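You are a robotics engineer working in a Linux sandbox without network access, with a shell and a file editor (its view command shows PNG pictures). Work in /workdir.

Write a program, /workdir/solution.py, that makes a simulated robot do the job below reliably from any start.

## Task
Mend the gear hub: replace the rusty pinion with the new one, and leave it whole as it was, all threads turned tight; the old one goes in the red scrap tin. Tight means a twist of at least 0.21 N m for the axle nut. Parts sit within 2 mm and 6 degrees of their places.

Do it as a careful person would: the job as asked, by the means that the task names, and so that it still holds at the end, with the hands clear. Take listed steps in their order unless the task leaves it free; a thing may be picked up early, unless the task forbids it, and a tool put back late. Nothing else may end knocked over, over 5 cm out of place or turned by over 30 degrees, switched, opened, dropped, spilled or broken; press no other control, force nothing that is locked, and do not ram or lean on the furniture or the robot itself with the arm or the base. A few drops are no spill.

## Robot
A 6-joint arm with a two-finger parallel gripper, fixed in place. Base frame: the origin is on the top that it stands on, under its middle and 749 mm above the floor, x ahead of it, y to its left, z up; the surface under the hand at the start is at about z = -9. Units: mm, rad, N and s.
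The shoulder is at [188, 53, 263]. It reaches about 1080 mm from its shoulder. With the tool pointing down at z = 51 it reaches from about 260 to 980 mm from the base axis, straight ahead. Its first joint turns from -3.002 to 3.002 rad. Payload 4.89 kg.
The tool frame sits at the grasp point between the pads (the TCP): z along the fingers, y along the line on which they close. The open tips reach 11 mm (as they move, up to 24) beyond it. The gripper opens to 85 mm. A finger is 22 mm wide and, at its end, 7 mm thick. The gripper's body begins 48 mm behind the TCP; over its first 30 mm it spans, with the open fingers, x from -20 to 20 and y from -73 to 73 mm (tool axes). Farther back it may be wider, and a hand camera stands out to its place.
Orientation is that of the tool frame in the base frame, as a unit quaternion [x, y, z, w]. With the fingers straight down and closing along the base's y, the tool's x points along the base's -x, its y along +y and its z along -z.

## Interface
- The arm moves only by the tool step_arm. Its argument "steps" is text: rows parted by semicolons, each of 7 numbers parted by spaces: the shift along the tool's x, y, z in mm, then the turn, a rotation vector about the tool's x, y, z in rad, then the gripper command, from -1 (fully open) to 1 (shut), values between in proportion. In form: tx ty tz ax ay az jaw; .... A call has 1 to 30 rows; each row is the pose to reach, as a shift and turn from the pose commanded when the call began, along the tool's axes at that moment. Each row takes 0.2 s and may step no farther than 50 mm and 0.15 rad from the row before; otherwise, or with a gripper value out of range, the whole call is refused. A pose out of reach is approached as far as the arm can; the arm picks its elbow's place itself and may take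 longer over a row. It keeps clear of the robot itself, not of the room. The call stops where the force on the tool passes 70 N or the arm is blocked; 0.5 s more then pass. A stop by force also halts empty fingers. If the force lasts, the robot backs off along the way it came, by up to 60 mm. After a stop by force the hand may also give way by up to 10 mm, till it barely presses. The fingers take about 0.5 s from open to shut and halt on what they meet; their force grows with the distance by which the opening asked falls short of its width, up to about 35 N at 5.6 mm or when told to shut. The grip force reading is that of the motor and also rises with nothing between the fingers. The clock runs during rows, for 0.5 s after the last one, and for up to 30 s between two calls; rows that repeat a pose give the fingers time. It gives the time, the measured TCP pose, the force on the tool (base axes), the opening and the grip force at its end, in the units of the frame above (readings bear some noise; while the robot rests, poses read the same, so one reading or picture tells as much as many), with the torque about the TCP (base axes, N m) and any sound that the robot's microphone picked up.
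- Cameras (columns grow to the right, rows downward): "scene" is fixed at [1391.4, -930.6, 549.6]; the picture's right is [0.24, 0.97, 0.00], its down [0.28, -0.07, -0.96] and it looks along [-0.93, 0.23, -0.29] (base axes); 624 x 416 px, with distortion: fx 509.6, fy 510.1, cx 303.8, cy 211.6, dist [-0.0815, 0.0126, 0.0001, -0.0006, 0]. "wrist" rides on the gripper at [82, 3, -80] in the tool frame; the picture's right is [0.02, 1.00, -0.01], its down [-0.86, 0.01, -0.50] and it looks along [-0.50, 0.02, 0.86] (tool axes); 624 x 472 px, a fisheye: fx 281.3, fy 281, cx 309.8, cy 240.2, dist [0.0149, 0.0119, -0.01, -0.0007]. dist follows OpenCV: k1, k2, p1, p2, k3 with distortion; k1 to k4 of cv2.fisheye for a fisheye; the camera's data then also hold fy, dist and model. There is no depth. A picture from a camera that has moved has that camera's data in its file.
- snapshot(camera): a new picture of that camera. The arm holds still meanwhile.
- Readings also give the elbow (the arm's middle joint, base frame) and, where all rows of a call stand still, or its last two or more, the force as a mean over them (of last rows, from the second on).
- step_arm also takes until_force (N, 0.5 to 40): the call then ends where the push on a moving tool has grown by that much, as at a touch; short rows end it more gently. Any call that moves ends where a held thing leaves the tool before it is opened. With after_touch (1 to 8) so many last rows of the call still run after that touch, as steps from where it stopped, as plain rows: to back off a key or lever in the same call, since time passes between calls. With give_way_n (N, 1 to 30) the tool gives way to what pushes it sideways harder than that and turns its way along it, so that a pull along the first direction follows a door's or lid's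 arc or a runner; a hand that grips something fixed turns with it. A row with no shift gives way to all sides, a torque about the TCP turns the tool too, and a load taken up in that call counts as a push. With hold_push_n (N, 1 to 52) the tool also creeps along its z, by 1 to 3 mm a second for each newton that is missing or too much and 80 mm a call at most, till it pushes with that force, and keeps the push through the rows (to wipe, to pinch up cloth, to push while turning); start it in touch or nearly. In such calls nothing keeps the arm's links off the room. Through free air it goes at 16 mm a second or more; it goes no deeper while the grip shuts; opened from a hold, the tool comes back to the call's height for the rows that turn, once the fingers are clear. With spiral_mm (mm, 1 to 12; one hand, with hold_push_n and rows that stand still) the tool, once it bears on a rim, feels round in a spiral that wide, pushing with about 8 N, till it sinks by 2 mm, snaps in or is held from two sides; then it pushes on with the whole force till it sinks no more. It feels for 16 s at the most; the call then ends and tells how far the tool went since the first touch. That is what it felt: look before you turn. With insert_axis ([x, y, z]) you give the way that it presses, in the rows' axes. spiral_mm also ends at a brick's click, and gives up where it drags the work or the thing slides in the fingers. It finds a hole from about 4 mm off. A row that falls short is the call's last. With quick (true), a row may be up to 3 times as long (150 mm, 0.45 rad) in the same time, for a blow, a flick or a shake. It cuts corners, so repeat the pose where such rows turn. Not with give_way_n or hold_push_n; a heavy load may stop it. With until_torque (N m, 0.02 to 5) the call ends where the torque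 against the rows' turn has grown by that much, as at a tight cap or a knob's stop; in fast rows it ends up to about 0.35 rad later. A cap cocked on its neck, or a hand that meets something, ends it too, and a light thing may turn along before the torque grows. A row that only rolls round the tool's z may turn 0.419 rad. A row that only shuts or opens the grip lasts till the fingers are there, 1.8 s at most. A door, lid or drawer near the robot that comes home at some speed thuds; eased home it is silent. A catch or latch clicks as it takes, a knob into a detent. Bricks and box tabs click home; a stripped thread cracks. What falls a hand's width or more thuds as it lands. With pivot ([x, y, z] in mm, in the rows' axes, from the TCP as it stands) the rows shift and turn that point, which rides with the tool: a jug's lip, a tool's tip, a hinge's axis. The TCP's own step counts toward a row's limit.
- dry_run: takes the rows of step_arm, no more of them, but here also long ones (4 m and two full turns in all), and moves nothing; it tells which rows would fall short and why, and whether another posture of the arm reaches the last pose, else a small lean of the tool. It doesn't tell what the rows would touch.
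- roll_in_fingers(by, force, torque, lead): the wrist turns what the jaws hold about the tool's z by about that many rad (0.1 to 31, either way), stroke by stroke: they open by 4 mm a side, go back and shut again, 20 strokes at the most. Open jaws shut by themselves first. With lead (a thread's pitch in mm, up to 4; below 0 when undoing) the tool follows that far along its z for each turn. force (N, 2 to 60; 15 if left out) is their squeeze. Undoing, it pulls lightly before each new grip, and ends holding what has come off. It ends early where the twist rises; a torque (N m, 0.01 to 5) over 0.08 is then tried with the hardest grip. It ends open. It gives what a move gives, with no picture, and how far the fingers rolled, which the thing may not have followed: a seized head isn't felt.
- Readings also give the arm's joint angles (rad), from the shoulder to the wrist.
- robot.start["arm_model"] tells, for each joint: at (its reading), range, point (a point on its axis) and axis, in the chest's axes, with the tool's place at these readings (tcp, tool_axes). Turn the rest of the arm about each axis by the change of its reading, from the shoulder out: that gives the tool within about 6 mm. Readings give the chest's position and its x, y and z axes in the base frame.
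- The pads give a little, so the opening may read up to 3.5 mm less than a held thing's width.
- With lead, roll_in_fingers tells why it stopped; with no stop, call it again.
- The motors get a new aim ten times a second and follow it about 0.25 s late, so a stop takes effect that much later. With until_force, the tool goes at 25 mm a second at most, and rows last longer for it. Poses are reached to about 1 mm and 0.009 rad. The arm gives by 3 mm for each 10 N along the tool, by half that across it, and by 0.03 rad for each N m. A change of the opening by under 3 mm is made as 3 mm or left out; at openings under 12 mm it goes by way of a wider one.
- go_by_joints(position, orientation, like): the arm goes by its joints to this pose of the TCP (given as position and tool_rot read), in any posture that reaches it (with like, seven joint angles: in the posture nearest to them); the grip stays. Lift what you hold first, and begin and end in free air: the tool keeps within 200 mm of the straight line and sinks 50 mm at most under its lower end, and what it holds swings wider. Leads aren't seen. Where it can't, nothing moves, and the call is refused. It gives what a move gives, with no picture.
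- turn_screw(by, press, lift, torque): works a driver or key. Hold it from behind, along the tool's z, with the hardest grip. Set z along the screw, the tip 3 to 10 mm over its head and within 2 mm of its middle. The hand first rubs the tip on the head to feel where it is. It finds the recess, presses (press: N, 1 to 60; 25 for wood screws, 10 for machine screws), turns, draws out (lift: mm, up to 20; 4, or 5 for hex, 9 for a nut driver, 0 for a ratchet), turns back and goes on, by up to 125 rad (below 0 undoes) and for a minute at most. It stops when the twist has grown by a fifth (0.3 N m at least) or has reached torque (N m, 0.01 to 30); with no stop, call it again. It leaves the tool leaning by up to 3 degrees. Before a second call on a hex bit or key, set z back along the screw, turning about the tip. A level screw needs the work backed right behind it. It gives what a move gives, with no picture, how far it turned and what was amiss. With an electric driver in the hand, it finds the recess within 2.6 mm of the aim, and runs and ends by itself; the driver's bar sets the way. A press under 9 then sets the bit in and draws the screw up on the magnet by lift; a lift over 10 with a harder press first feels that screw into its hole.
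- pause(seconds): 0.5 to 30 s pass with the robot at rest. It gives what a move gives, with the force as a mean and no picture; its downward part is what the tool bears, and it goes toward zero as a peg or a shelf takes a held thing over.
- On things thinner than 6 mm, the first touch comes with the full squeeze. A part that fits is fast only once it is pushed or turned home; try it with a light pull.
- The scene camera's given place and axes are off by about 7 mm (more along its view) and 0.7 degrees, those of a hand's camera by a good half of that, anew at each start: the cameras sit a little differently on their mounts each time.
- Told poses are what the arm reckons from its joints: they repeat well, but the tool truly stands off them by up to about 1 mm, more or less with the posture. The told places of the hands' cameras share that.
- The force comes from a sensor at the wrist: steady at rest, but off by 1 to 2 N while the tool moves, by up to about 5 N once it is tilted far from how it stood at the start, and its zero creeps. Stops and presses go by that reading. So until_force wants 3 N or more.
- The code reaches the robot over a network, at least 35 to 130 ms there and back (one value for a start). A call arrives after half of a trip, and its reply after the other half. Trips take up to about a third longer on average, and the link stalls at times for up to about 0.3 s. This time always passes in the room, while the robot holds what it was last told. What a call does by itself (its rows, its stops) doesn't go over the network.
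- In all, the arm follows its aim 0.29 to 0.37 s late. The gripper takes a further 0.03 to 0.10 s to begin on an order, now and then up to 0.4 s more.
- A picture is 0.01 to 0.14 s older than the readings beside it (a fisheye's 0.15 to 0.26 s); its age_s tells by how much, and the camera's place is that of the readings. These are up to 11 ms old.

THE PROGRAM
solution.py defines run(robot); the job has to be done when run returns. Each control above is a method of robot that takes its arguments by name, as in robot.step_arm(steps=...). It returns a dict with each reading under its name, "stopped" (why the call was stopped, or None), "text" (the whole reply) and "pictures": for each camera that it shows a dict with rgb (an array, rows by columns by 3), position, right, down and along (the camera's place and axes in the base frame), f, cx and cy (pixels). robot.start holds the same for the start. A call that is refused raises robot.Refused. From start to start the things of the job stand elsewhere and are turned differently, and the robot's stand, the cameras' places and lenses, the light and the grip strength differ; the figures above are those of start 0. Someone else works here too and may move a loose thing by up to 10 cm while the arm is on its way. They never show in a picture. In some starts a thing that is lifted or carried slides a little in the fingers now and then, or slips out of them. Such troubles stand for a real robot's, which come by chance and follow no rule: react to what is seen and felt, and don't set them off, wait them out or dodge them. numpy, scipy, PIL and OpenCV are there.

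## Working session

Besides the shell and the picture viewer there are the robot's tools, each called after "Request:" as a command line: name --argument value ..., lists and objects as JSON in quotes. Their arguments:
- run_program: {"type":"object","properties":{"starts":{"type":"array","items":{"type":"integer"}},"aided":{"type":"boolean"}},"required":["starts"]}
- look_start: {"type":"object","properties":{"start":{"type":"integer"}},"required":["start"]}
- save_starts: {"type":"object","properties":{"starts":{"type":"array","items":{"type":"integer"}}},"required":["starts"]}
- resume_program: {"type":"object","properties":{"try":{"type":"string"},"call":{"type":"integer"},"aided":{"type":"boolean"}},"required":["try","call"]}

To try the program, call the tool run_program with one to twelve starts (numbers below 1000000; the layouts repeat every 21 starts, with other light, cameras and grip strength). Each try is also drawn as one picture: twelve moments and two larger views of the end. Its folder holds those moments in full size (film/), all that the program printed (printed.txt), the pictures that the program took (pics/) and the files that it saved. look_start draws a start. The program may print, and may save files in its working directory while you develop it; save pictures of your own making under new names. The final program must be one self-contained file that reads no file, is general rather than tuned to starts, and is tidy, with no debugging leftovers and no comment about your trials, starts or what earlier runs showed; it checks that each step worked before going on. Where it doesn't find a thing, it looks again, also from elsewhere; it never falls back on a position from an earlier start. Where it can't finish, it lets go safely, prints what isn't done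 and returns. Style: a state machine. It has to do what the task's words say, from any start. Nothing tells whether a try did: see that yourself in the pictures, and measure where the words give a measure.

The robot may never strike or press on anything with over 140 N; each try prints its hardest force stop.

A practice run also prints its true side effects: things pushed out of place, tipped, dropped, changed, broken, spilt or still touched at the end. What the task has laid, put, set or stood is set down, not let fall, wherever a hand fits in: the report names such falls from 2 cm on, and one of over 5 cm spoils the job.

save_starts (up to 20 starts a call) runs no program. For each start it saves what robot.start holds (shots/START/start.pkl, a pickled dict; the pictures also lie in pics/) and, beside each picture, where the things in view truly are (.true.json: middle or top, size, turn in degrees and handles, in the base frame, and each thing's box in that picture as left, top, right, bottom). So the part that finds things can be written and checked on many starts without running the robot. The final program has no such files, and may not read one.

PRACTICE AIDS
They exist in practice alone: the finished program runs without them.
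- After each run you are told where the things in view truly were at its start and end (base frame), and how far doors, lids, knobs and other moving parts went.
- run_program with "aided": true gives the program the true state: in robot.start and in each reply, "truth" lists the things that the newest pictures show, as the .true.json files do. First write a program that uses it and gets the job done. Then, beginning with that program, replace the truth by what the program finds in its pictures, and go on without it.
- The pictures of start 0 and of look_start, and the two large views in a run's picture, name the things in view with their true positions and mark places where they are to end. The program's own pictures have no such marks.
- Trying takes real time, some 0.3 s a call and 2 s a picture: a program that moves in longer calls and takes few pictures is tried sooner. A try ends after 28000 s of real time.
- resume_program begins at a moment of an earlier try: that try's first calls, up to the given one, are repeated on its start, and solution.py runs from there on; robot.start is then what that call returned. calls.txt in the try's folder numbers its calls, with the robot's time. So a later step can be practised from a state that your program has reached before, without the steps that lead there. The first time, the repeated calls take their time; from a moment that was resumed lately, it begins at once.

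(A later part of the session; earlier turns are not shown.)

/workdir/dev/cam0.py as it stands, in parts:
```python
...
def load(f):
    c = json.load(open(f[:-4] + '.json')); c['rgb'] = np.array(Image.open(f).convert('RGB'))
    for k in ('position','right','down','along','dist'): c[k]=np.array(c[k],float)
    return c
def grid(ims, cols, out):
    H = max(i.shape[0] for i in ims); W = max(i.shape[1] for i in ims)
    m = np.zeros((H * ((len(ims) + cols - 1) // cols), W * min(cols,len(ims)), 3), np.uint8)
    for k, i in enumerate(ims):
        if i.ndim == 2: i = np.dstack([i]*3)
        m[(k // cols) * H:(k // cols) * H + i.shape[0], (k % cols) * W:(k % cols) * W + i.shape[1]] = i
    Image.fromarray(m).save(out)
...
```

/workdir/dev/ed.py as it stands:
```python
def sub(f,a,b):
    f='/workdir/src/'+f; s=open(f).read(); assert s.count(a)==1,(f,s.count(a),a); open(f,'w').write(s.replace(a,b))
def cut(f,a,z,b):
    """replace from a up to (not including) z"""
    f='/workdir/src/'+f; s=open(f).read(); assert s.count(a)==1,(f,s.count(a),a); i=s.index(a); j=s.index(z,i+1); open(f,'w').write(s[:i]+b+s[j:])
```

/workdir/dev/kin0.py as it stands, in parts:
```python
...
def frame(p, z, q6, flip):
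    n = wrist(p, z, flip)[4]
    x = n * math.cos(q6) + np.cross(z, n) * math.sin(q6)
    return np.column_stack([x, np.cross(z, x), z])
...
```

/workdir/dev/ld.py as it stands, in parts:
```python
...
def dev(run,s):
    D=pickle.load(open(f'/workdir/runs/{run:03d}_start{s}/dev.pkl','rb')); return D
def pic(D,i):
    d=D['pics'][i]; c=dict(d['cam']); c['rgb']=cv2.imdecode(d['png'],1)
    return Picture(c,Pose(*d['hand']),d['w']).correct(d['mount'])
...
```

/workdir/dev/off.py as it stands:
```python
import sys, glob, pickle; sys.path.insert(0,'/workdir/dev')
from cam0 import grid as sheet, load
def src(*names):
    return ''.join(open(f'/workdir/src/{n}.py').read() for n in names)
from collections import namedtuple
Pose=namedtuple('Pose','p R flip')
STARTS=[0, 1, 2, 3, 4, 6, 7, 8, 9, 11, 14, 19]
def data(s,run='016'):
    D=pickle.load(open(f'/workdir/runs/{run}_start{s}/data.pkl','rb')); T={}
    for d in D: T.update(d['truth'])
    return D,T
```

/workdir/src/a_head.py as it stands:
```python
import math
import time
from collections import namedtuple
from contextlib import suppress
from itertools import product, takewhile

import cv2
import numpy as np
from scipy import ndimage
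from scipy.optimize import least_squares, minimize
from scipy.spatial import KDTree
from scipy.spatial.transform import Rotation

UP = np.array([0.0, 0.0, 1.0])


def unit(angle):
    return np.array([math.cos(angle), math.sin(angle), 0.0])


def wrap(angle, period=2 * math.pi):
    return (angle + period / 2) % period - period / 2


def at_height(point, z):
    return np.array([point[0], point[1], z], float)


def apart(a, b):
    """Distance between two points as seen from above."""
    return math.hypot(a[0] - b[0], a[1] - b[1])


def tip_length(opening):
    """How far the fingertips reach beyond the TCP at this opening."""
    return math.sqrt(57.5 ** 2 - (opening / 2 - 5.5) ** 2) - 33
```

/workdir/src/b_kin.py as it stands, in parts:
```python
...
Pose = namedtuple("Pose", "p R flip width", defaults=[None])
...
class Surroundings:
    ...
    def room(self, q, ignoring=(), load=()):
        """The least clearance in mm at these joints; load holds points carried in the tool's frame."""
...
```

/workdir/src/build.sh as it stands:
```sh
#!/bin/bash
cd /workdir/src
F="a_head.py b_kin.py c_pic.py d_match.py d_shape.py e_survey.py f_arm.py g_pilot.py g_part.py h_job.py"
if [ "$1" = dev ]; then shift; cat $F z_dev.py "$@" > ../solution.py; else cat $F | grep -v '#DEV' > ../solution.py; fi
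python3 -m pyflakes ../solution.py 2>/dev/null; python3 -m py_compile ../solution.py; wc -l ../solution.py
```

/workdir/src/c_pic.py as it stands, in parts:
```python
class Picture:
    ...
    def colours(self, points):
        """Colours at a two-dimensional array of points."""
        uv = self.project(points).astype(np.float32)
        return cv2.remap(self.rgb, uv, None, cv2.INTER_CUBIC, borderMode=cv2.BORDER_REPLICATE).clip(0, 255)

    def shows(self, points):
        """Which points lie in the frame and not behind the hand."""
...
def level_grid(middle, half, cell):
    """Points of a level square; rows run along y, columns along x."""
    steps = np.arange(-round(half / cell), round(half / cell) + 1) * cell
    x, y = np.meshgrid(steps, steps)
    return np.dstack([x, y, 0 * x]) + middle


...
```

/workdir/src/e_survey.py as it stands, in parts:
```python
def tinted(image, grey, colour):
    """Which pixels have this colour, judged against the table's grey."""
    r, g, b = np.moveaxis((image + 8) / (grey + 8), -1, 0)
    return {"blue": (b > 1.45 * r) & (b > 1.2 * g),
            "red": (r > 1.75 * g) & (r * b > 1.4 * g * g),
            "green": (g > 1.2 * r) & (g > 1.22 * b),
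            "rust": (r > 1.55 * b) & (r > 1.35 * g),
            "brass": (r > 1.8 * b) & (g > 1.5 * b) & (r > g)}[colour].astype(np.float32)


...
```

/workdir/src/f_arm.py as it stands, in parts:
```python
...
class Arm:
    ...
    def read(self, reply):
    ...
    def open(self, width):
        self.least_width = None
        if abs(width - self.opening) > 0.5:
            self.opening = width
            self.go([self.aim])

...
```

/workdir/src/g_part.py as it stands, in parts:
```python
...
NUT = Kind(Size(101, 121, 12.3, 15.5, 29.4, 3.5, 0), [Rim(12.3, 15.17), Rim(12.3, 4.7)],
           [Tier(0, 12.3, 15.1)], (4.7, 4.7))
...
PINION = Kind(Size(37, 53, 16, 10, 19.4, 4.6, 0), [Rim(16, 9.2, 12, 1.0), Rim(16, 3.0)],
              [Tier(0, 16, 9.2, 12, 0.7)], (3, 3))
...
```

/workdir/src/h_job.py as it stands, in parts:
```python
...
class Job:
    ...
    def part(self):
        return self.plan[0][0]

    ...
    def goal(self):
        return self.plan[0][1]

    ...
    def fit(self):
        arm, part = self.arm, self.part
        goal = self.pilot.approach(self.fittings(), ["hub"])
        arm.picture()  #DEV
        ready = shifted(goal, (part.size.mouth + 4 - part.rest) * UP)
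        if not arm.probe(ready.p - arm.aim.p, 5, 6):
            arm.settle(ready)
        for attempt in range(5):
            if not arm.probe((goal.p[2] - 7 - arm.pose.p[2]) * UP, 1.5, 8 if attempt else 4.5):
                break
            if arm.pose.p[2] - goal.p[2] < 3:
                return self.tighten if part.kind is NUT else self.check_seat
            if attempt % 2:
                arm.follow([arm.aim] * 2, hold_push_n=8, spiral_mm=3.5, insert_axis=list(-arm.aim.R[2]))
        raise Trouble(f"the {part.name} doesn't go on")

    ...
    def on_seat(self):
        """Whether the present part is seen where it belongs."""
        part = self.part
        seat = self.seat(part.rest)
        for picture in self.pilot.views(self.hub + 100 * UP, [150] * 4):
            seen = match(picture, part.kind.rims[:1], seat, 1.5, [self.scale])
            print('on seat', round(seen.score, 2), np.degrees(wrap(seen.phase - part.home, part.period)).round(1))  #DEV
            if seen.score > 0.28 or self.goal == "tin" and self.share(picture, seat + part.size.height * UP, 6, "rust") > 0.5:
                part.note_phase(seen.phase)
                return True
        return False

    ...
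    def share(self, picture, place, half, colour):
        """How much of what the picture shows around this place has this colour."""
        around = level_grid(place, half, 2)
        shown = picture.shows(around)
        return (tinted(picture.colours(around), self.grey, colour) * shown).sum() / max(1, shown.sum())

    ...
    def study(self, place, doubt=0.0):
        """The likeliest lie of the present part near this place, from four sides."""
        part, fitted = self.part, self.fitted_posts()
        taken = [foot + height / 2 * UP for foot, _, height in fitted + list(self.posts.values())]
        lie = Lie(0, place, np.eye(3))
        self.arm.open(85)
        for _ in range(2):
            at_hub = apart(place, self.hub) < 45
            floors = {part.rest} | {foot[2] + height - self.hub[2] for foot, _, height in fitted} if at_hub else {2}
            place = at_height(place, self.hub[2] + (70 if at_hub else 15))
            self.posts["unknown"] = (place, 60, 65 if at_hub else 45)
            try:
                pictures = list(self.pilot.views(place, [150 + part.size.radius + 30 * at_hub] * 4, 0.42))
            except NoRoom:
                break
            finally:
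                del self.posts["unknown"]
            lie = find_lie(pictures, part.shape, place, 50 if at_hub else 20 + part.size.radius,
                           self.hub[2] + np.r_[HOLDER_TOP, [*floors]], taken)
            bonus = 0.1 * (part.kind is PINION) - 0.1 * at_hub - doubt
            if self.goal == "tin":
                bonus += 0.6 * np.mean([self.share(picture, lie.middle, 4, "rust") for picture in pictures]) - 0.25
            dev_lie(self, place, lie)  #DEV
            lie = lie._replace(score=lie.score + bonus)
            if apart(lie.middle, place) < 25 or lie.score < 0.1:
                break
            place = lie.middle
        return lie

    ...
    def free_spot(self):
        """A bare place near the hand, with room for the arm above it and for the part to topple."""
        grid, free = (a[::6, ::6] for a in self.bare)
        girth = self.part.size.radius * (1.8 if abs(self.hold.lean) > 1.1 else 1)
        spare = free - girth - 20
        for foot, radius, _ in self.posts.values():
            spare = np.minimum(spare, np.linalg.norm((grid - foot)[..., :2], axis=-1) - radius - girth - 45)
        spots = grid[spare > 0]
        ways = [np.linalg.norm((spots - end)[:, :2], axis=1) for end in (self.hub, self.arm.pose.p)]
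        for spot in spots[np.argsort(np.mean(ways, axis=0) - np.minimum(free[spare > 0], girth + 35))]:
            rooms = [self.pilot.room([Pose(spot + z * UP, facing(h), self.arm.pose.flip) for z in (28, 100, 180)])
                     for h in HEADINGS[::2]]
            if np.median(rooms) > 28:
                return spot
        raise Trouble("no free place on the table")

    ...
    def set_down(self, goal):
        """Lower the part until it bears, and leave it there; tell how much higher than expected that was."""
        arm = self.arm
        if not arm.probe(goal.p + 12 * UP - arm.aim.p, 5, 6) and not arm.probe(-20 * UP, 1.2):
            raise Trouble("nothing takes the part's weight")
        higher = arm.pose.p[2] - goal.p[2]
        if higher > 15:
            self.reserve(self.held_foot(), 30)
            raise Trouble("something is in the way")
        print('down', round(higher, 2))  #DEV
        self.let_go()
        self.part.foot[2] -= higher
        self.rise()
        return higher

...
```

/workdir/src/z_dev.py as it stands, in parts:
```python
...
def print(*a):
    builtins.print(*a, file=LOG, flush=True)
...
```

```bash
cd /workdir/dev && cat ld.py mock.py ed.py sm.sh; cat ../src/z_dev.py ../src/y_drop.py; ls ../runs | tail -30; grep -n "lie\|search\|state" ../runs/022_start37/log.txt | sed -n 1,200p | grep -n -i "lie\|search" | head -40
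```

```text
exec(open('/workdir/dev/off.py').read())
exec(src('a_head','b_kin','c_pic','d_match','d_shape','e_survey','f_arm','g_pilot','g_part','h_job'))
np.set_printoptions(suppress=True, precision=2, linewidth=220)
def dev(run,s):
    D=pickle.load(open(f'/workdir/runs/{run:03d}_start{s}/dev.pkl','rb')); return D
def pic(D,i):
    d=D['pics'][i]; c=dict(d['cam']); c['rgb']=cv2.imdecode(d['png'],1)
    return Picture(c,Pose(*d['hand']),d['w']).correct(d['mount'])
def tfoot(D,i,name):
    x=D['pics'][i]['truth'][name]; return at_height(x['centre'],x['foot_top_z'][0])
def save(im,out='/tmp/v.png'):
    cv2.imwrite(out,np.uint8(np.clip(im,0,255))[...,::-1])
exec(open('/workdir/dev/ld.py').read())
def why(self,q,ignoring=(),load=()):
        left, elbow, end, tool = skeleton(q)
        hand, girth = tool.p + HAND_BALLS[:, :3] @ tool.R.T, HAND_BALLS[:, 3]
        forearm = np.linspace(elbow, end, 6)
        g = dict(lo=400 * (q - JOINT_RANGE[0]), hi=400 * (JOINT_RANGE[1] - q),
                stand=to_stand(hand) - girth, endstand=to_stand(end[None]) - 69,
                sh=to_segment(hand, COLUMN, COLUMN + 142 * left) - 76 - girth,
                up=to_segment(hand, COLUMN + 138 * left, elbow + 138 * left) - 55 - girth,
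                pole=np.linalg.norm(hand[:, :2] - STAND_POLE, axis=1) - 50 - girth,
                fpole=np.linalg.norm(forearm[:, :2] - STAND_POLE, axis=1) - 86)
        k=min(g,key=lambda k:g[k].min()); return k,int(g[k].argmin()),round(g[k].min()),round(self.room(q))
class MArm:
    def __init__(s,pose): s.set(pose); s.rows_=0
    def set(s,pose): s.pose=s.aim=pose; s.roll=joints_of(pose)[5]
    def go(s,poses): s.set(poses[-1]); s.rows_+=len(poses)
    def swing(s,g): print('swing',g.p); s.set(g)
    def reaches(s,p): return True
def mjob(D,pose):
    J=Job.__new__(Job); P=Pilot.__new__(Pilot); W=Surroundings(); W.__dict__.update(D['world'])
    P.arm=J.arm=MArm(pose); P.world=W; P.load=[]; P.chance=np.random.default_rng(0); P.eye=np.array([82,3,-80.]); J.pilot=P; J.posts=W.posts
    J.hub,J.scale,J.grey,J.trays,J.holder=D['hub'],D['scale'],D['grey'],D['trays'],D['holder']
    J.survey=[pic(D,i).correct(D['pics'][-1]['mount']) for i,p in enumerate(D['pics']) if p['state']=='look_over_table'][-8:]
    J.bare=bare_table(J.survey,J.hub); J.reserve(J.hub,85)
    for c in J.trays: J.reserve(J.tray_floor(c),70 if c=='red' else 125)
    return J
def sub(f,a,b):
    f='/workdir/src/'+f; s=open(f).read(); assert s.count(a)==1,(f,s.count(a),a); open(f,'w').write(s.replace(a,b))
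def cut(f,a,z,b):
    """replace from a up to (not including) z"""
    f='/workdir/src/'+f; s=open(f).read(); assert s.count(a)==1,(f,s.count(a),a); i=s.index(a); j=s.index(z,i+1); open(f,'w').write(s[:i]+b+s[j:])
#!/bin/bash
# summary of a run
for d in /workdir/runs/$1_start*; do echo "#### ${d##*/} $(grep -o '^    \. [0-9]*' $d/log.txt | tail -1) $(tail -1 $d/log.txt | cut -c1-40)"; awk '/^==/{st=$0} /^[a-z_]+: |LIE|Trace|Error|DROP|OFFSET/{print "  [" substr(st,4) "] " $0} /spiral/{print "  [" substr(st,4) "] spiral"} /^detail/{if($2>0.15)print "  [" substr(st,4) "] " $0} /^  seen/{if($2<0.42)print "  [" substr(st,4) "] " substr($0,1,60)} /^down/{if($2>2||$2<-2)print "  [" substr(st,4) "] " $0}' $d/log.txt | cut -c1-170 | uniq -c | sed 's/^ *1 / /' | head -${2:-30}; done


import pickle, traceback, builtins
LOG = open('log.txt', 'w')
def print(*a):
    builtins.print(*a, file=LOG, flush=True)
np.set_printoptions(suppress=True, precision=2, linewidth=220)
DEV = dict(pics=[], state='', truth={}, seen=[], n=0)
NAMES = {'nut': 'axle nut', 'sprocket': 'sprocket', 'carrier': 'sprocket carrier', 'shell': 'hub shell', 'gear ring': 'gear ring', 'rusty pinion': 'rusty pinion', 'new pinion': 'new pinion'}
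def dev_move(a, n, options):
    r = a.reply
    o = options if isinstance(options, str) else ','.join(k[:7] + '=%s' % v for k, v in options.items() if k != 'insert_axis')
    print('    . %.0f n%d %s p%s e%s r%.0f h%.0f F%s T%s w%s q6 %.2f %s' % (r['clock'], n, o, a.pose.p, (a.pose.p - a.aim.p).round(1), 1000 * Rotation.from_matrix(a.pose.R @ a.aim.R.T).magnitude(), math.degrees(wrap(heading_of(a.pose.R))), r['wrist_force'], r['torque'][2], r['width'], a.roll, (r['stopped'] or '').replace('stopped in ', '').replace('the force on the tool changed by as much as', 'force')[:50] + (' SHORT ' + r['text'][r['text'].find('out of reach'):][:200] if 'out of reach' in r['text'] else '')), *[l for l in r['text'].split('\n') if l.startswith(('sound', 'heard', 'the tool went'))])
def dev_picture(a, picture, reply):
    t = reply.get('truth') or []
    if isinstance(t, dict): t = t.get('things', t)
    t = {x['name']: x for x in t}
    DEV['truth'] = t
    DEV['pics'].append(dict(state=DEV['state'], cam={k: v for k, v in picture.lens.items() if k != 'rgb'}, png=cv2.imencode('.png', picture.lens['rgb'])[1], hand=tuple(a.pose), w=a.width, mount=a.mount.copy(), truth=t))
    job = DEV['job']
    if job.hold:
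        DEV['pics'][-1]['held'] = (job.part.name, job.held_foot())
        x = t.get(NAMES[job.part.name])
        if x: print('  true in hand', a.pose.R.T @ (at_height(x['centre'], x['foot_top_z'][0]) - job.held_foot()), 'tilt', x['tilt'], 'yaw', x['yaw'])
def dev_state(job, state):
    DEV['job'] = job
    DEV['state'] = state.__name__ + (' ' + job.part.name if job.plan else '')
    print('==', DEV['state'])
def dev_seen(job, picture, rims, foot, seen):
    DEV['seen'].append((len(DEV['pics']) - 1, [tuple(r) for r in rims], foot.copy(), tuple(seen)))
    near = [(apart(x['centre'], seen.foot), n, x) for n, x in DEV['truth'].items() if 'centre' in x and 'yaw' in x]
    near = [(n, (seen.foot - at_height(x['centre'], x['foot_top_z'][0])).round(1).tolist(), x['yaw'], x['tilt']) for d, n, x in near if d < 8 and abs(x['foot_top_z'][0] - seen.foot[2]) < 6]
    print('  seen %.2f' % seen.score, 'moved', (seen.foot - foot)[:2], 'phase %.1f' % math.degrees(seen.phase), 'pic', len(DEV['pics']) - 1, near)
def dev_lie(job, place, lie):
    x = DEV['truth'].get(NAMES[job.part.name])
    DEV['seen'].append(('lie', job.part.name, len(DEV['pics']) - 4, place, tuple(lie)))
    print('  LIE %.2f' % lie.score, (lie.middle - job.hub).round(), 'tilt %.0f' % math.degrees(math.acos(lie.R[2, 2])), 'pic', len(DEV['pics']) - 4, *(('true', (x['centre'] - job.hub).round(), x['tilt']) if x else ()))
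def run(robot):
    job = Job(robot)
    try:
        job.run()
    except Exception:
        print(traceback.format_exc())
    builtins.print('left', [(p.name, g) for p, g in job.plan][:2], 'clock', job.arm.reply['clock'])
    pickle.dump(dict(pics=DEV['pics'], seen=DEV['seen'], scale=job.scale, hub=job.hub, grey=job.grey, world=dict(job.pilot.world.__dict__), trays=job.trays, holder=job.holder), open('dev.pkl', 'wb'))

import random
_follow = Arm.follow
def _dropping(self, poses, **options):
    job = DEV.get('job'); st = DEV['state']
    if job and job.hold and not options and self.least_width and st.split()[0] in ('park', 'fit', 'scrap'):
        rnd = DEV.setdefault('rnd', random.Random(int(abs(job.hub[0] * 1000)) + SEED))
        todo = DEV.setdefault('todo', rnd.sample(STEPS, COUNT))
        step = 12 - len(job.plan)
        if step in todo and apart(poses[-1].p, self.aim.p) > 60:
            todo.remove(step)
            fine = [between(a, b, t) for a, b in zip([self.aim] + poses, poses) for t in (0.25, 0.5, 0.75, 1)]
            near = [k for k, p in enumerate(fine) if apart(p.p, job.hub) < NEAR] or range(len(fine))
            d = rnd.uniform(0, NEAR)
            k = min(near, key=lambda k: abs(apart(fine[k].p, job.hub) - d))
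            _follow(self, fine[k % 4:k + 1:4])
            print('DROP', job.part.name, (job.held_foot() - job.hub).round())
            self.least_width, self.opening = None, job.part.gape(job.hold.odd_width)
            _follow(self, [self.aim])
            raise Slipped('dropped')
    return _follow(self, poses, **options)
Arm.follow = _dropping
SEED, STEPS, COUNT, NEAR = 0, list(range(12)), 3, 110
019_start2
019_start3
019_start4
019_start6
019_start7
019_start9
020_start0
020_start1
020_start10
020_start11
020_start3
020_start6
021_start12
021_start13
021_start14
021_start19
021_start2
021_start4
021_start5
021_start7
021_start8
021_start9
022_start21
022_start26
022_start29
022_start31
022_start33
022_start35
022_start37
022_start38
1:35:    . 63 n12 until_f=4 p[ 255.  -504.3  133.9] e[0. 0. 0.] r0 h-23 F[0.2, 0.3, 0.8] T0.01 w14.0 q6 2.09 row 9: force was asked; the commanded pose now lie
2:109:== search nut
3:115:lies [((0.06), 104), ((0.06), 76), ((0.06), 100), ((0.0), 85), ((-0.03), 103), ((-0.03), 104)]
4:131:lies [((0.94), 180), ((0.94), 1), ((0.94), 180), ((0.15), 39), ((0.14), 49), ((0.14), 46)]
5:170:== search sprocket
6:177:lies [((-0.11), 97), ((-0.12), 112), ((-0.16), 112), ((-0.17), 89), ((-0.17), 107), ((-0.19), 82)]
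7:194:lies [((0.88), 0), ((0.76), 180), ((0.75), 180), ((0.04), 116), ((-0.06), 129), ((-0.08), 94)]
8:320:== search rusty pinion
9:326:lies [((-0.07), 69), ((-0.08), 111), ((-0.09), 110), ((-0.23), 101), ((-0.23), 105), ((-0.24), 75)]
10:343:lies [((0.66), 170), ((0.65), 10), ((0.65), 8), ((0.64), 10), ((0.63), 171), ((0.56), 9)]
11:351:    . 612 n13 until_f=5 p[  45.8 -410.5   42.4] e[0. 0. 0.] r0 h-149 F[-0.1, 0.7, 1.0] T0.06 w27.2 q6 -2.34 row 9: force was asked; the commanded pose now lie
12:357:== search rusty pinion
13:363:lies [((0.67), 10), ((0.64), 171), ((0.62), 10), ((0.58), 10), ((0.49), 170), ((0.43), 169)]
14:369:lies [((0.65), 1), ((0.63), 178), ((0.61), 4), ((0.52), 6), ((0.45), 168), ((0.45), 16)]
15:426:== search new pinion
16:432:lies [((-0.15), 87), ((-0.16), 92), ((-0.17), 92), ((-0.19), 88), ((-0.22), 65), ((-0.24), 74)]
17:448:lies [((-0.08), 83), ((-0.1), 97), ((-0.1), 97), ((-0.17), 136), ((-0.19), 46), ((-0.19), 123)]
18:455:lies [((-0.21), 98), ((-0.21), 82), ((-0.21), 106), ((-0.22), 82), ((-0.22), 102), ((-0.23), 106)]
19:461:lies [((-0.13), 69), ((-0.14), 112), ((-0.18), 102), ((-0.18), 70), ((-0.24), 109), ((-0.24), 76)]
20:467:lies [((-0.08), 76), ((-0.1), 104), ((-0.11), 71), ((-0.18), 92), ((-0.19), 86), ((-0.22), 109)]
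21:473:lies [((-0.08), 76), ((-0.08), 105), ((-0.08), 99), ((-0.09), 105), ((-0.12), 104), ((-0.12), 75)]
22:475:search: the new pinion isn't in sight
23:491:== search new pinion
24:497:lies [((-0.12), 88), ((-0.14), 91), ((-0.14), 92), ((-0.18), 75), ((-0.2), 88), ((-0.23), 73)]
25:513:lies [((-0.12), 124), ((-0.12), 51), ((-0.13), 51), ((-0.13), 89), ((-0.16), 39), ((-0.16), 90)]
26:520:lies [((-0.16), 79), ((-0.16), 101), ((-0.16), 117), ((-0.19), 107), ((-0.19), 82), ((-0.2), 64)]
27:526:lies [((-0.17), 96), ((-0.18), 83), ((-0.2), 101), ((-0.2), 103), ((-0.21), 103), ((-0.22), 69)]
28:532:lies [((-0.16), 104), ((-0.16), 75), ((-0.17), 76), ((-0.19), 107), ((-0.2), 77), ((-0.2), 68)]
29:538:lies [((-0.12), 74), ((-0.13), 76), ((-0.14), 105), ((-0.14), 106), ((-0.15), 105), ((-0.19), 5)]
30:540:search: the new pinion isn't in sight
31:556:== search new pinion
32:562:lies [((-0.1), 88), ((-0.12), 92), ((-0.12), 92), ((-0.18), 86), ((-0.24), 66), ((-0.25), 114)]
33:578:lies [((-0.09), 93), ((-0.1), 87), ((-0.11), 138), ((-0.12), 93), ((-0.12), 140), ((-0.13), 95)]
34:584:lies [((-0.16), 113), ((-0.16), 68), ((-0.17), 96), ((-0.18), 66), ((-0.19), 84), ((-0.21), 64)]
35:590:lies [((-0.2), 72), ((-0.21), 107), ((-0.22), 106), ((-0.24), 103), ((-0.27), 117), ((-0.27), 78)]
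36:596:lies [((-0.1), 101), ((-0.1), 79), ((-0.16), 75), ((-0.16), 105), ((-0.19), 105), ((-0.22), 93)]
37:602:lies [((-0.08), 98), ((-0.08), 82), ((-0.12), 105), ((-0.12), 105), ((-0.14), 79), ((-0.16), 4)]
38:604:search: the new pinion isn't in sight
39:620:== search new pinion
40:626:lies [((-0.13), 90), ((-0.14), 91), ((-0.16), 92), ((-0.17), 85), ((-0.19), 88), ((-0.25), 60)]
```

```bash
cd /workdir/dev && cat > t9.py <<'E'
exec(open('ld.py').read())
import glob,re
for d in sorted(glob.glob('/workdir/runs/02[012]_start*'))+sorted(glob.glob('/workdir/runs/01[5-9]_start*')):
    try: D=pickle.load(open(d+'/dev.pkl','rb'))
    except Exception: continue
    out={}
    for i,p in enumerate(D['pics']):
        for n in ('rusty pinion','new pinion'):
            x=p['truth'].get(n)
            if not x or 'pinion' not in p['state']: continue
            P=pic(D,i); c=np.array(x['centre'],float)
            if np.linalg.norm(P.place-c)>260 or not P.shows(c[None])[0]: continue
            around=level_grid(c,4,2); sh=P.shows(around); col=P.colours(around)
            s=(tinted(col,D['grey'],'rust')*sh).sum()/max(1,sh.sum())
            r,g,b=(np.median(col[sh],axis=0)+8)/(D['grey']+8)
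            out.setdefault(n,[]).append((round(float(s),2),round(float(r/b),2),round(float(r/g),2)))
    print(d[-12:],'R',out.get('rusty pinion',[])[:5],'N',sorted(out.get('new pinion',[]),key=lambda t:-t[1])[:2])
E
python3 t9.py 2>&1 | cut -c1-220
```

```text
s/020_start0 R [(0.92, 1.92, 1.59), (1.0, 2.35, 1.79), (0.96, 2.16, 1.67), (1.0, 2.21, 1.72)] N [(0.12, 1.03, 1.03), (0.0, 1.0, 0.97)]
s/020_start1 R [(0.88, 2.4, 1.67), (1.0, 2.12, 1.57), (0.96, 2.61, 1.71)] N [(0.0, 1.22, 1.14), (0.0, 1.0, 1.02)]
/020_start10 R [(0.88, 2.0, 1.73), (1.0, 2.01, 1.76), (1.0, 2.22, 1.8), (1.0, 2.19, 1.8), (1.0, 2.3, 1.91)] N [(0.0, 1.35, 1.28), (0.0, 1.34, 1.27)]
/020_start11 R [(0.92, 2.15, 1.59), (1.0, 2.33, 1.67), (1.0, 2.52, 1.67)] N [(0.0, 1.08, 1.07), (0.0, 1.08, 1.05)]
s/020_start3 R [(0.84, 1.96, 1.63), (0.96, 1.85, 1.59), (0.96, 1.97, 1.63)] N [(0.0, 1.07, 1.1), (0.0, 1.06, 1.09)]
s/020_start6 R [(0.8, 1.85, 1.49), (1.0, 2.71, 1.69), (0.96, 2.31, 1.59)] N [(0.0, 1.01, 1.05), (0.0, 0.9, 0.99)]
/021_start12 R [(0.88, 2.65, 1.72), (1.0, 2.76, 1.74), (0.96, 2.52, 1.72)] N [(0.0, 1.21, 1.14), (0.0, 1.07, 1.05)]
/021_start13 R [(0.88, 1.96, 1.71), (1.0, 2.27, 1.77), (1.0, 2.16, 1.84)] N [(0.23, 1.4, 1.26), (0.0, 1.18, 1.11)]
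/021_start14 R [(0.88, 1.87, 1.61), (1.0, 2.06, 1.69), (1.0, 2.01, 1.67)] N [(0.0, 1.12, 1.1), (0.0, 1.08, 1.07)]
/021_start19 R [(0.84, 2.04, 1.6), (1.0, 2.23, 1.69), (0.96, 2.23, 1.7)] N [(0.0, 1.14, 1.11), (0.0, 1.01, 1.03)]
s/021_start2 R [(0.88, 2.1, 1.65), (1.0, 1.83, 1.57), (0.96, 2.16, 1.65)] N [(0.0, 1.14, 1.1), (0.0, 1.01, 1.04)]
s/021_start4 R [(0.84, 1.85, 1.6), (1.0, 1.86, 1.58), (0.92, 2.01, 1.68)] N [(0.0, 1.11, 1.1), (0.0, 1.01, 1.04)]
s/021_start5 R [(0.92, 2.12, 1.59), (0.96, 2.14, 1.55), (0.96, 2.21, 1.7)] N [(0.0, 1.05, 1.04), (0.0, 0.99, 1.02)]
s/021_start7 R [(0.84, 2.06, 1.64), (1.0, 1.97, 1.6), (0.92, 2.08, 1.67)] N [(0.0, 1.17, 1.12), (0.0, 1.01, 1.04)]
s/021_start8 R [(0.88, 2.06, 1.67), (0.84, 2.04, 1.64), (0.84, 2.08, 1.64), (0.88, 2.0, 1.6), (0.36, 1.39, 1.31)] N []
s/021_start9 R [(0.84, 1.75, 1.49), (1.0, 2.11, 1.57), (0.92, 2.0, 1.58)] N [(0.17, 1.27, 1.18), (0.0, 1.0, 1.04)]
/022_start21 R [(0.84, 1.89, 1.54), (1.0, 2.35, 1.76), (0.92, 2.22, 1.62)] N [(0.04, 1.1, 1.12), (0.0, 1.01, 1.06)]
/022_start26 R [(0.84, 1.86, 1.59), (1.0, 1.95, 1.61), (1.0, 1.99, 1.65), (1.0, 1.96, 1.6), (1.0, 2.1, 1.62)] N [(0.0, 1.02, 1.05), (0.0, 1.0, 1.0)]
/022_start29 R [(0.84, 1.86, 1.59), (1.0, 2.15, 1.72), (1.0, 2.13, 1.7), (1.0, 2.17, 1.71), (0.96, 2.2, 1.72)] N [(0.04, 1.34, 1.15), (0.0, 1.03, 1.05)]
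/022_start31 R [(1.0, 2.21, 1.64), (0.92, 1.97, 1.59), (1.0, 2.02, 1.59), (0.96, 2.24, 1.66)] N [(0.17, 1.13, 1.09), (0.13, 1.07, 1.04)]
/022_start33 R [] N []
/022_start35 R [(0.84, 2.07, 1.67), (1.0, 2.33, 1.74), (1.0, 2.28, 1.74)] N [(0.0, 1.26, 1.2), (0.0, 1.06, 1.06)]
/022_start37 R [(0.84, 1.84, 1.59), (1.0, 2.04, 1.71), (1.0, 2.22, 1.74), (1.0, 2.18, 1.73), (1.0, 2.08, 1.73)] N [(0.16, 1.13, 1.14), (0.12, 1.09, 1.12)]
/022_start38 R [(0.84, 2.14, 1.75), (1.0, 2.33, 1.83), (1.0, 2.25, 1.77)] N [(0.0, 1.25, 1.14), (0.0, 1.0, 1.03)]
s/017_start0 R [] N []
s/017_start1 R [] N []
s/017_start4 R [] N []
s/017_start8 R [] N []
s/018_start0 R [(0.88, 2.0, 1.66), (1.0, 2.34, 1.74), (0.96, 2.16, 1.69)] N [(0.0, 1.01, 1.02), (0.0, 1.01, 1.01)]
s/018_start1 R [] N []
s/018_start8 R [(0.84, 2.08, 1.66), (1.0, 2.43, 1.73), (0.96, 2.32, 1.73)] N [(0.0, 1.04, 1.06), (0.0, 1.04, 1.05)]
s/019_start0 R [(0.84, 1.94, 1.59), (0.88, 2.0, 1.59), (0.8, 1.98, 1.63), (0.8, 1.91, 1.61), (0.88, 1.97, 1.6)] N []
/019_start10 R [] N []
s/019_start2 R [] N []
s/019_start3 R [] N []
s/019_start4 R [] N []
s/019_start6 R [] N []
s/019_start7 R [(0.84, 1.97, 1.65), (0.96, 2.11, 1.71), (1.0, 2.15, 1.73), (1.0, 2.16, 1.77), (1.0, 2.12, 1.73)] N [(0.0, 1.15, 1.17), (0.0, 1.11, 1.12)]
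s/019_start9 R [] N []
```

```bash
cd /workdir/dev && cat > t10.py <<'E'
exec(open('ld.py').read())
import glob,re
for d in sorted(glob.glob('/workdir/runs/02[012]_start*')):
    try: D=pickle.load(open(d+'/dev.pkl','rb'))
    except Exception: continue
    out=[];rr=[]
    for i,p in enumerate(D['pics']):
        if p['state'].startswith('scrap'):
            P=pic(D,i); c=at_height(D['trays']['red'].mean(0),D['hub'][2]+4)
            around=level_grid(c,40,2); sh=P.shows(around); col=(P.colours(around)[sh]+8)/(D['grey']+8)
            out.append(np.percentile(col[:,0]/col[:,1],[15,50]).round(2).tolist()+np.percentile(col[:,1]/col[:,2],[50,85]).round(2).tolist())
            x=p['truth'].get('rusty pinion')
            if x:
                around=level_grid(np.array(x['centre'],float),4,2); sh=P.shows(around); col=(P.colours(around)[sh]+8)/(D['grey']+8)
                if len(col): rr.append(np.percentile(col[:,0]/col[:,1],[50,85]).round(2).tolist()+np.percentile(col[:,1]/col[:,2],[15,50]).round(2).tolist())
    print(d[-12:],out[-2:],rr[-1:])
E
python3 t10.py 2>&1 | cut -c1-220
```

```text
s/020_start0 [[1.85, 1.97, 1.09, 1.13], [2.06, 2.29, 1.04, 1.1]] [[1.75, 1.81, 1.22, 1.28]]
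s/020_start1 [[2.28, 2.5, 1.42, 1.51], [2.27, 2.56, 1.37, 1.44]] [[1.71, 1.98, 1.43, 1.5]]
/020_start10 [[2.32, 2.53, 0.95, 0.97], [2.42, 2.57, 0.94, 0.96]] [[1.88, 2.0, 1.18, 1.21]]
/020_start11 [[2.03, 2.19, 1.27, 1.32], [2.05, 2.29, 1.33, 1.4]] [[1.74, 1.8, 1.42, 1.47]]
s/020_start3 [[2.08, 2.29, 1.09, 1.11], [2.07, 2.26, 1.06, 1.08]] [[1.63, 2.1, 1.18, 1.22]]
s/020_start6 [[2.04, 2.15, 1.34, 1.4], [2.19, 2.47, 1.35, 1.43]] [[1.61, 1.96, 1.33, 1.39]]
/021_start12 [[2.04, 2.33, 1.28, 1.36], [2.21, 2.37, 1.3, 1.38]] [[1.71, 2.1, 1.31, 1.48]]
/021_start13 [[2.73, 3.14, 0.96, 1.01], [2.46, 2.84, 0.98, 1.02]] [[1.85, 1.95, 1.17, 1.2]]
/021_start14 [[2.19, 2.39, 0.96, 0.97], [2.28, 2.48, 0.95, 0.98]] [[1.71, 1.86, 1.17, 1.19]]
/021_start19 [[2.06, 2.19, 1.16, 1.2], [1.99, 2.15, 1.14, 1.2]] [[1.68, 1.84, 1.28, 1.35]]
s/021_start2 [[2.17, 2.44, 1.01, 1.05], [2.23, 2.46, 1.03, 1.08]] [[1.71, 1.96, 1.26, 1.31]]
s/021_start4 [[2.12, 2.32, 1.25, 1.32], [2.11, 2.38, 1.28, 1.37]] [[1.71, 1.89, 1.15, 1.2]]
s/021_start5 [[2.14, 2.38, 1.21, 1.31], [2.07, 2.25, 1.18, 1.25]] [[1.64, 1.76, 1.24, 1.31]]
s/021_start7 [[2.26, 2.47, 1.01, 1.05], [2.22, 2.42, 1.03, 1.07]] [[1.7, 1.94, 1.14, 1.23]]
s/021_start8 [] []
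s/021_start9 [[2.08, 2.16, 1.01, 1.04], [2.21, 2.49, 0.96, 0.99]] [[1.6, 2.04, 1.18, 1.25]]
/022_start21 [[2.07, 2.24, 1.25, 1.29], [2.21, 2.39, 1.26, 1.33]] [[1.71, 1.88, 1.27, 1.33]]
/022_start26 [[2.17, 2.4, 0.93, 0.95], [2.18, 2.38, 0.92, 0.95]] [[1.66, 1.89, 1.25, 1.27]]
/022_start29 [[2.39, 2.64, 1.08, 1.11], [2.29, 2.52, 1.04, 1.07]] [[1.69, 1.96, 1.2, 1.25]]
/022_start31 [[1.98, 2.15, 1.09, 1.13], [2.12, 2.31, 1.09, 1.16]] [[1.63, 1.72, 1.24, 1.31]]
/022_start33 [] []
/022_start35 [[2.36, 2.56, 1.15, 1.18], [2.34, 2.66, 1.16, 1.21]] [[1.77, 1.9, 1.27, 1.31]]
/022_start37 [[2.12, 2.31, 1.04, 1.08], [2.22, 2.43, 1.01, 1.05]] [[1.75, 1.81, 1.2, 1.22]]
/022_start38 [[2.09, 2.24, 1.21, 1.24], [2.27, 2.52, 1.16, 1.2]] [[1.88, 2.2, 1.24, 1.28]]
```

```bash
cd /workdir/dev && cat > e1.py <<'E'
exec(open('ed.py').read())
sub('e_survey.py','"rust": (r > 1.55 * b) & (r > 1.35 * g),','"rust": (r > 1.55 * b) & (r > 1.35 * g) & (r < 2.05 * g),')
sub('h_job.py','''            bonus = 0.1 * (part.kind is PINION) - 0.1 * at_hub - doubt
            if self.goal == "tin":
                bonus += 0.6 * np.mean([self.share(picture, lie.middle, 4, "rust") for picture in pictures]) - 0.25
''','''            bonus = -0.1 * at_hub - doubt
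            if part.kind is PINION:
                rusty = sum(self.share(picture, lie.middle, 4, "rust") > 0.5 for picture in pictures) >= 2
                bonus += -0.9 if rusty != (self.goal == "tin") else 0.4 if rusty else 0.1
''')
cut('h_job.py','        girth = self.part.size.radius * (1.8','            rooms = [self.pilot.room([Pose(spot','''        girth = self.part.size.radius
        spare = free - girth - 12
        for foot, radius, _ in self.posts.values():
            spare = np.minimum(spare, np.linalg.norm((grid - foot)[..., :2], axis=-1) - radius - girth - 37)
        wanted = 8 + 0.8 * girth * (abs(self.hold.lean) > 1.1)
        ways = [np.linalg.norm((grid - end)[..., :2], axis=-1) for end in (self.hub, self.arm.pose.p)]
        costs = np.mean(ways, axis=0) - np.minimum(free, girth + 35) + 30 * (wanted - spare).clip(0)
        for spot in grid[spare > 0][np.argsort(costs[spare > 0])]:
''')
sub('h_job.py','''            if seen.score > 0.28 or self.goal == "tin" and self.share(picture, seat + part.size.height * UP, 6, "rust") > 0.5:
''','''            rusty = self.goal == "tin" and self.share(picture, seat + part.size.height * UP, 6, "rust") > 0.5
            if rusty or seen.score > (0.28 if part.shape.teeth else 0.42):
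''')
sub('h_job.py','        if higher > 15:\n','        if higher > (28 if self.hold.odd_width else 15):\n')
sub('h_job.py','''            if arm.pose.p[2] - goal.p[2] < 3:
''','''            slide = 6.5 if attempt > 1 and part.kind is not NUT else 0  # how far it may have sunk in the fingers
            if arm.pose.p[2] - goal.p[2] < 3 + slide:
''')
sub('a_head.py','import math\n','''"""Mend a gear hub: take it apart, swap the rusty pinion for the new one, and build it up again.

The hub stands upright in a holder. From the top, nut, sprocket, carrier, shell and gear ring come off
and are stood on free places of the table. The rusty pinion goes into the red tin and the new one onto
its seat; then all goes back as it was turned, and the nut is tightened. Everything is found with the
wrist camera, heights are felt with the fingertips. Units are mm, rad, N and N m, in the base frame.
"""
import math
''')
E
python3 e1.py && cd ../src && sed -i 's/^SEED, STEPS, COUNT, NEAR = .*/SEED, STEPS, COUNT, NEAR = 0, list(range(12)), 3, 110/' y_drop.py && ./build.sh dev y_drop.py
```

```text
1831 ../solution.py
```

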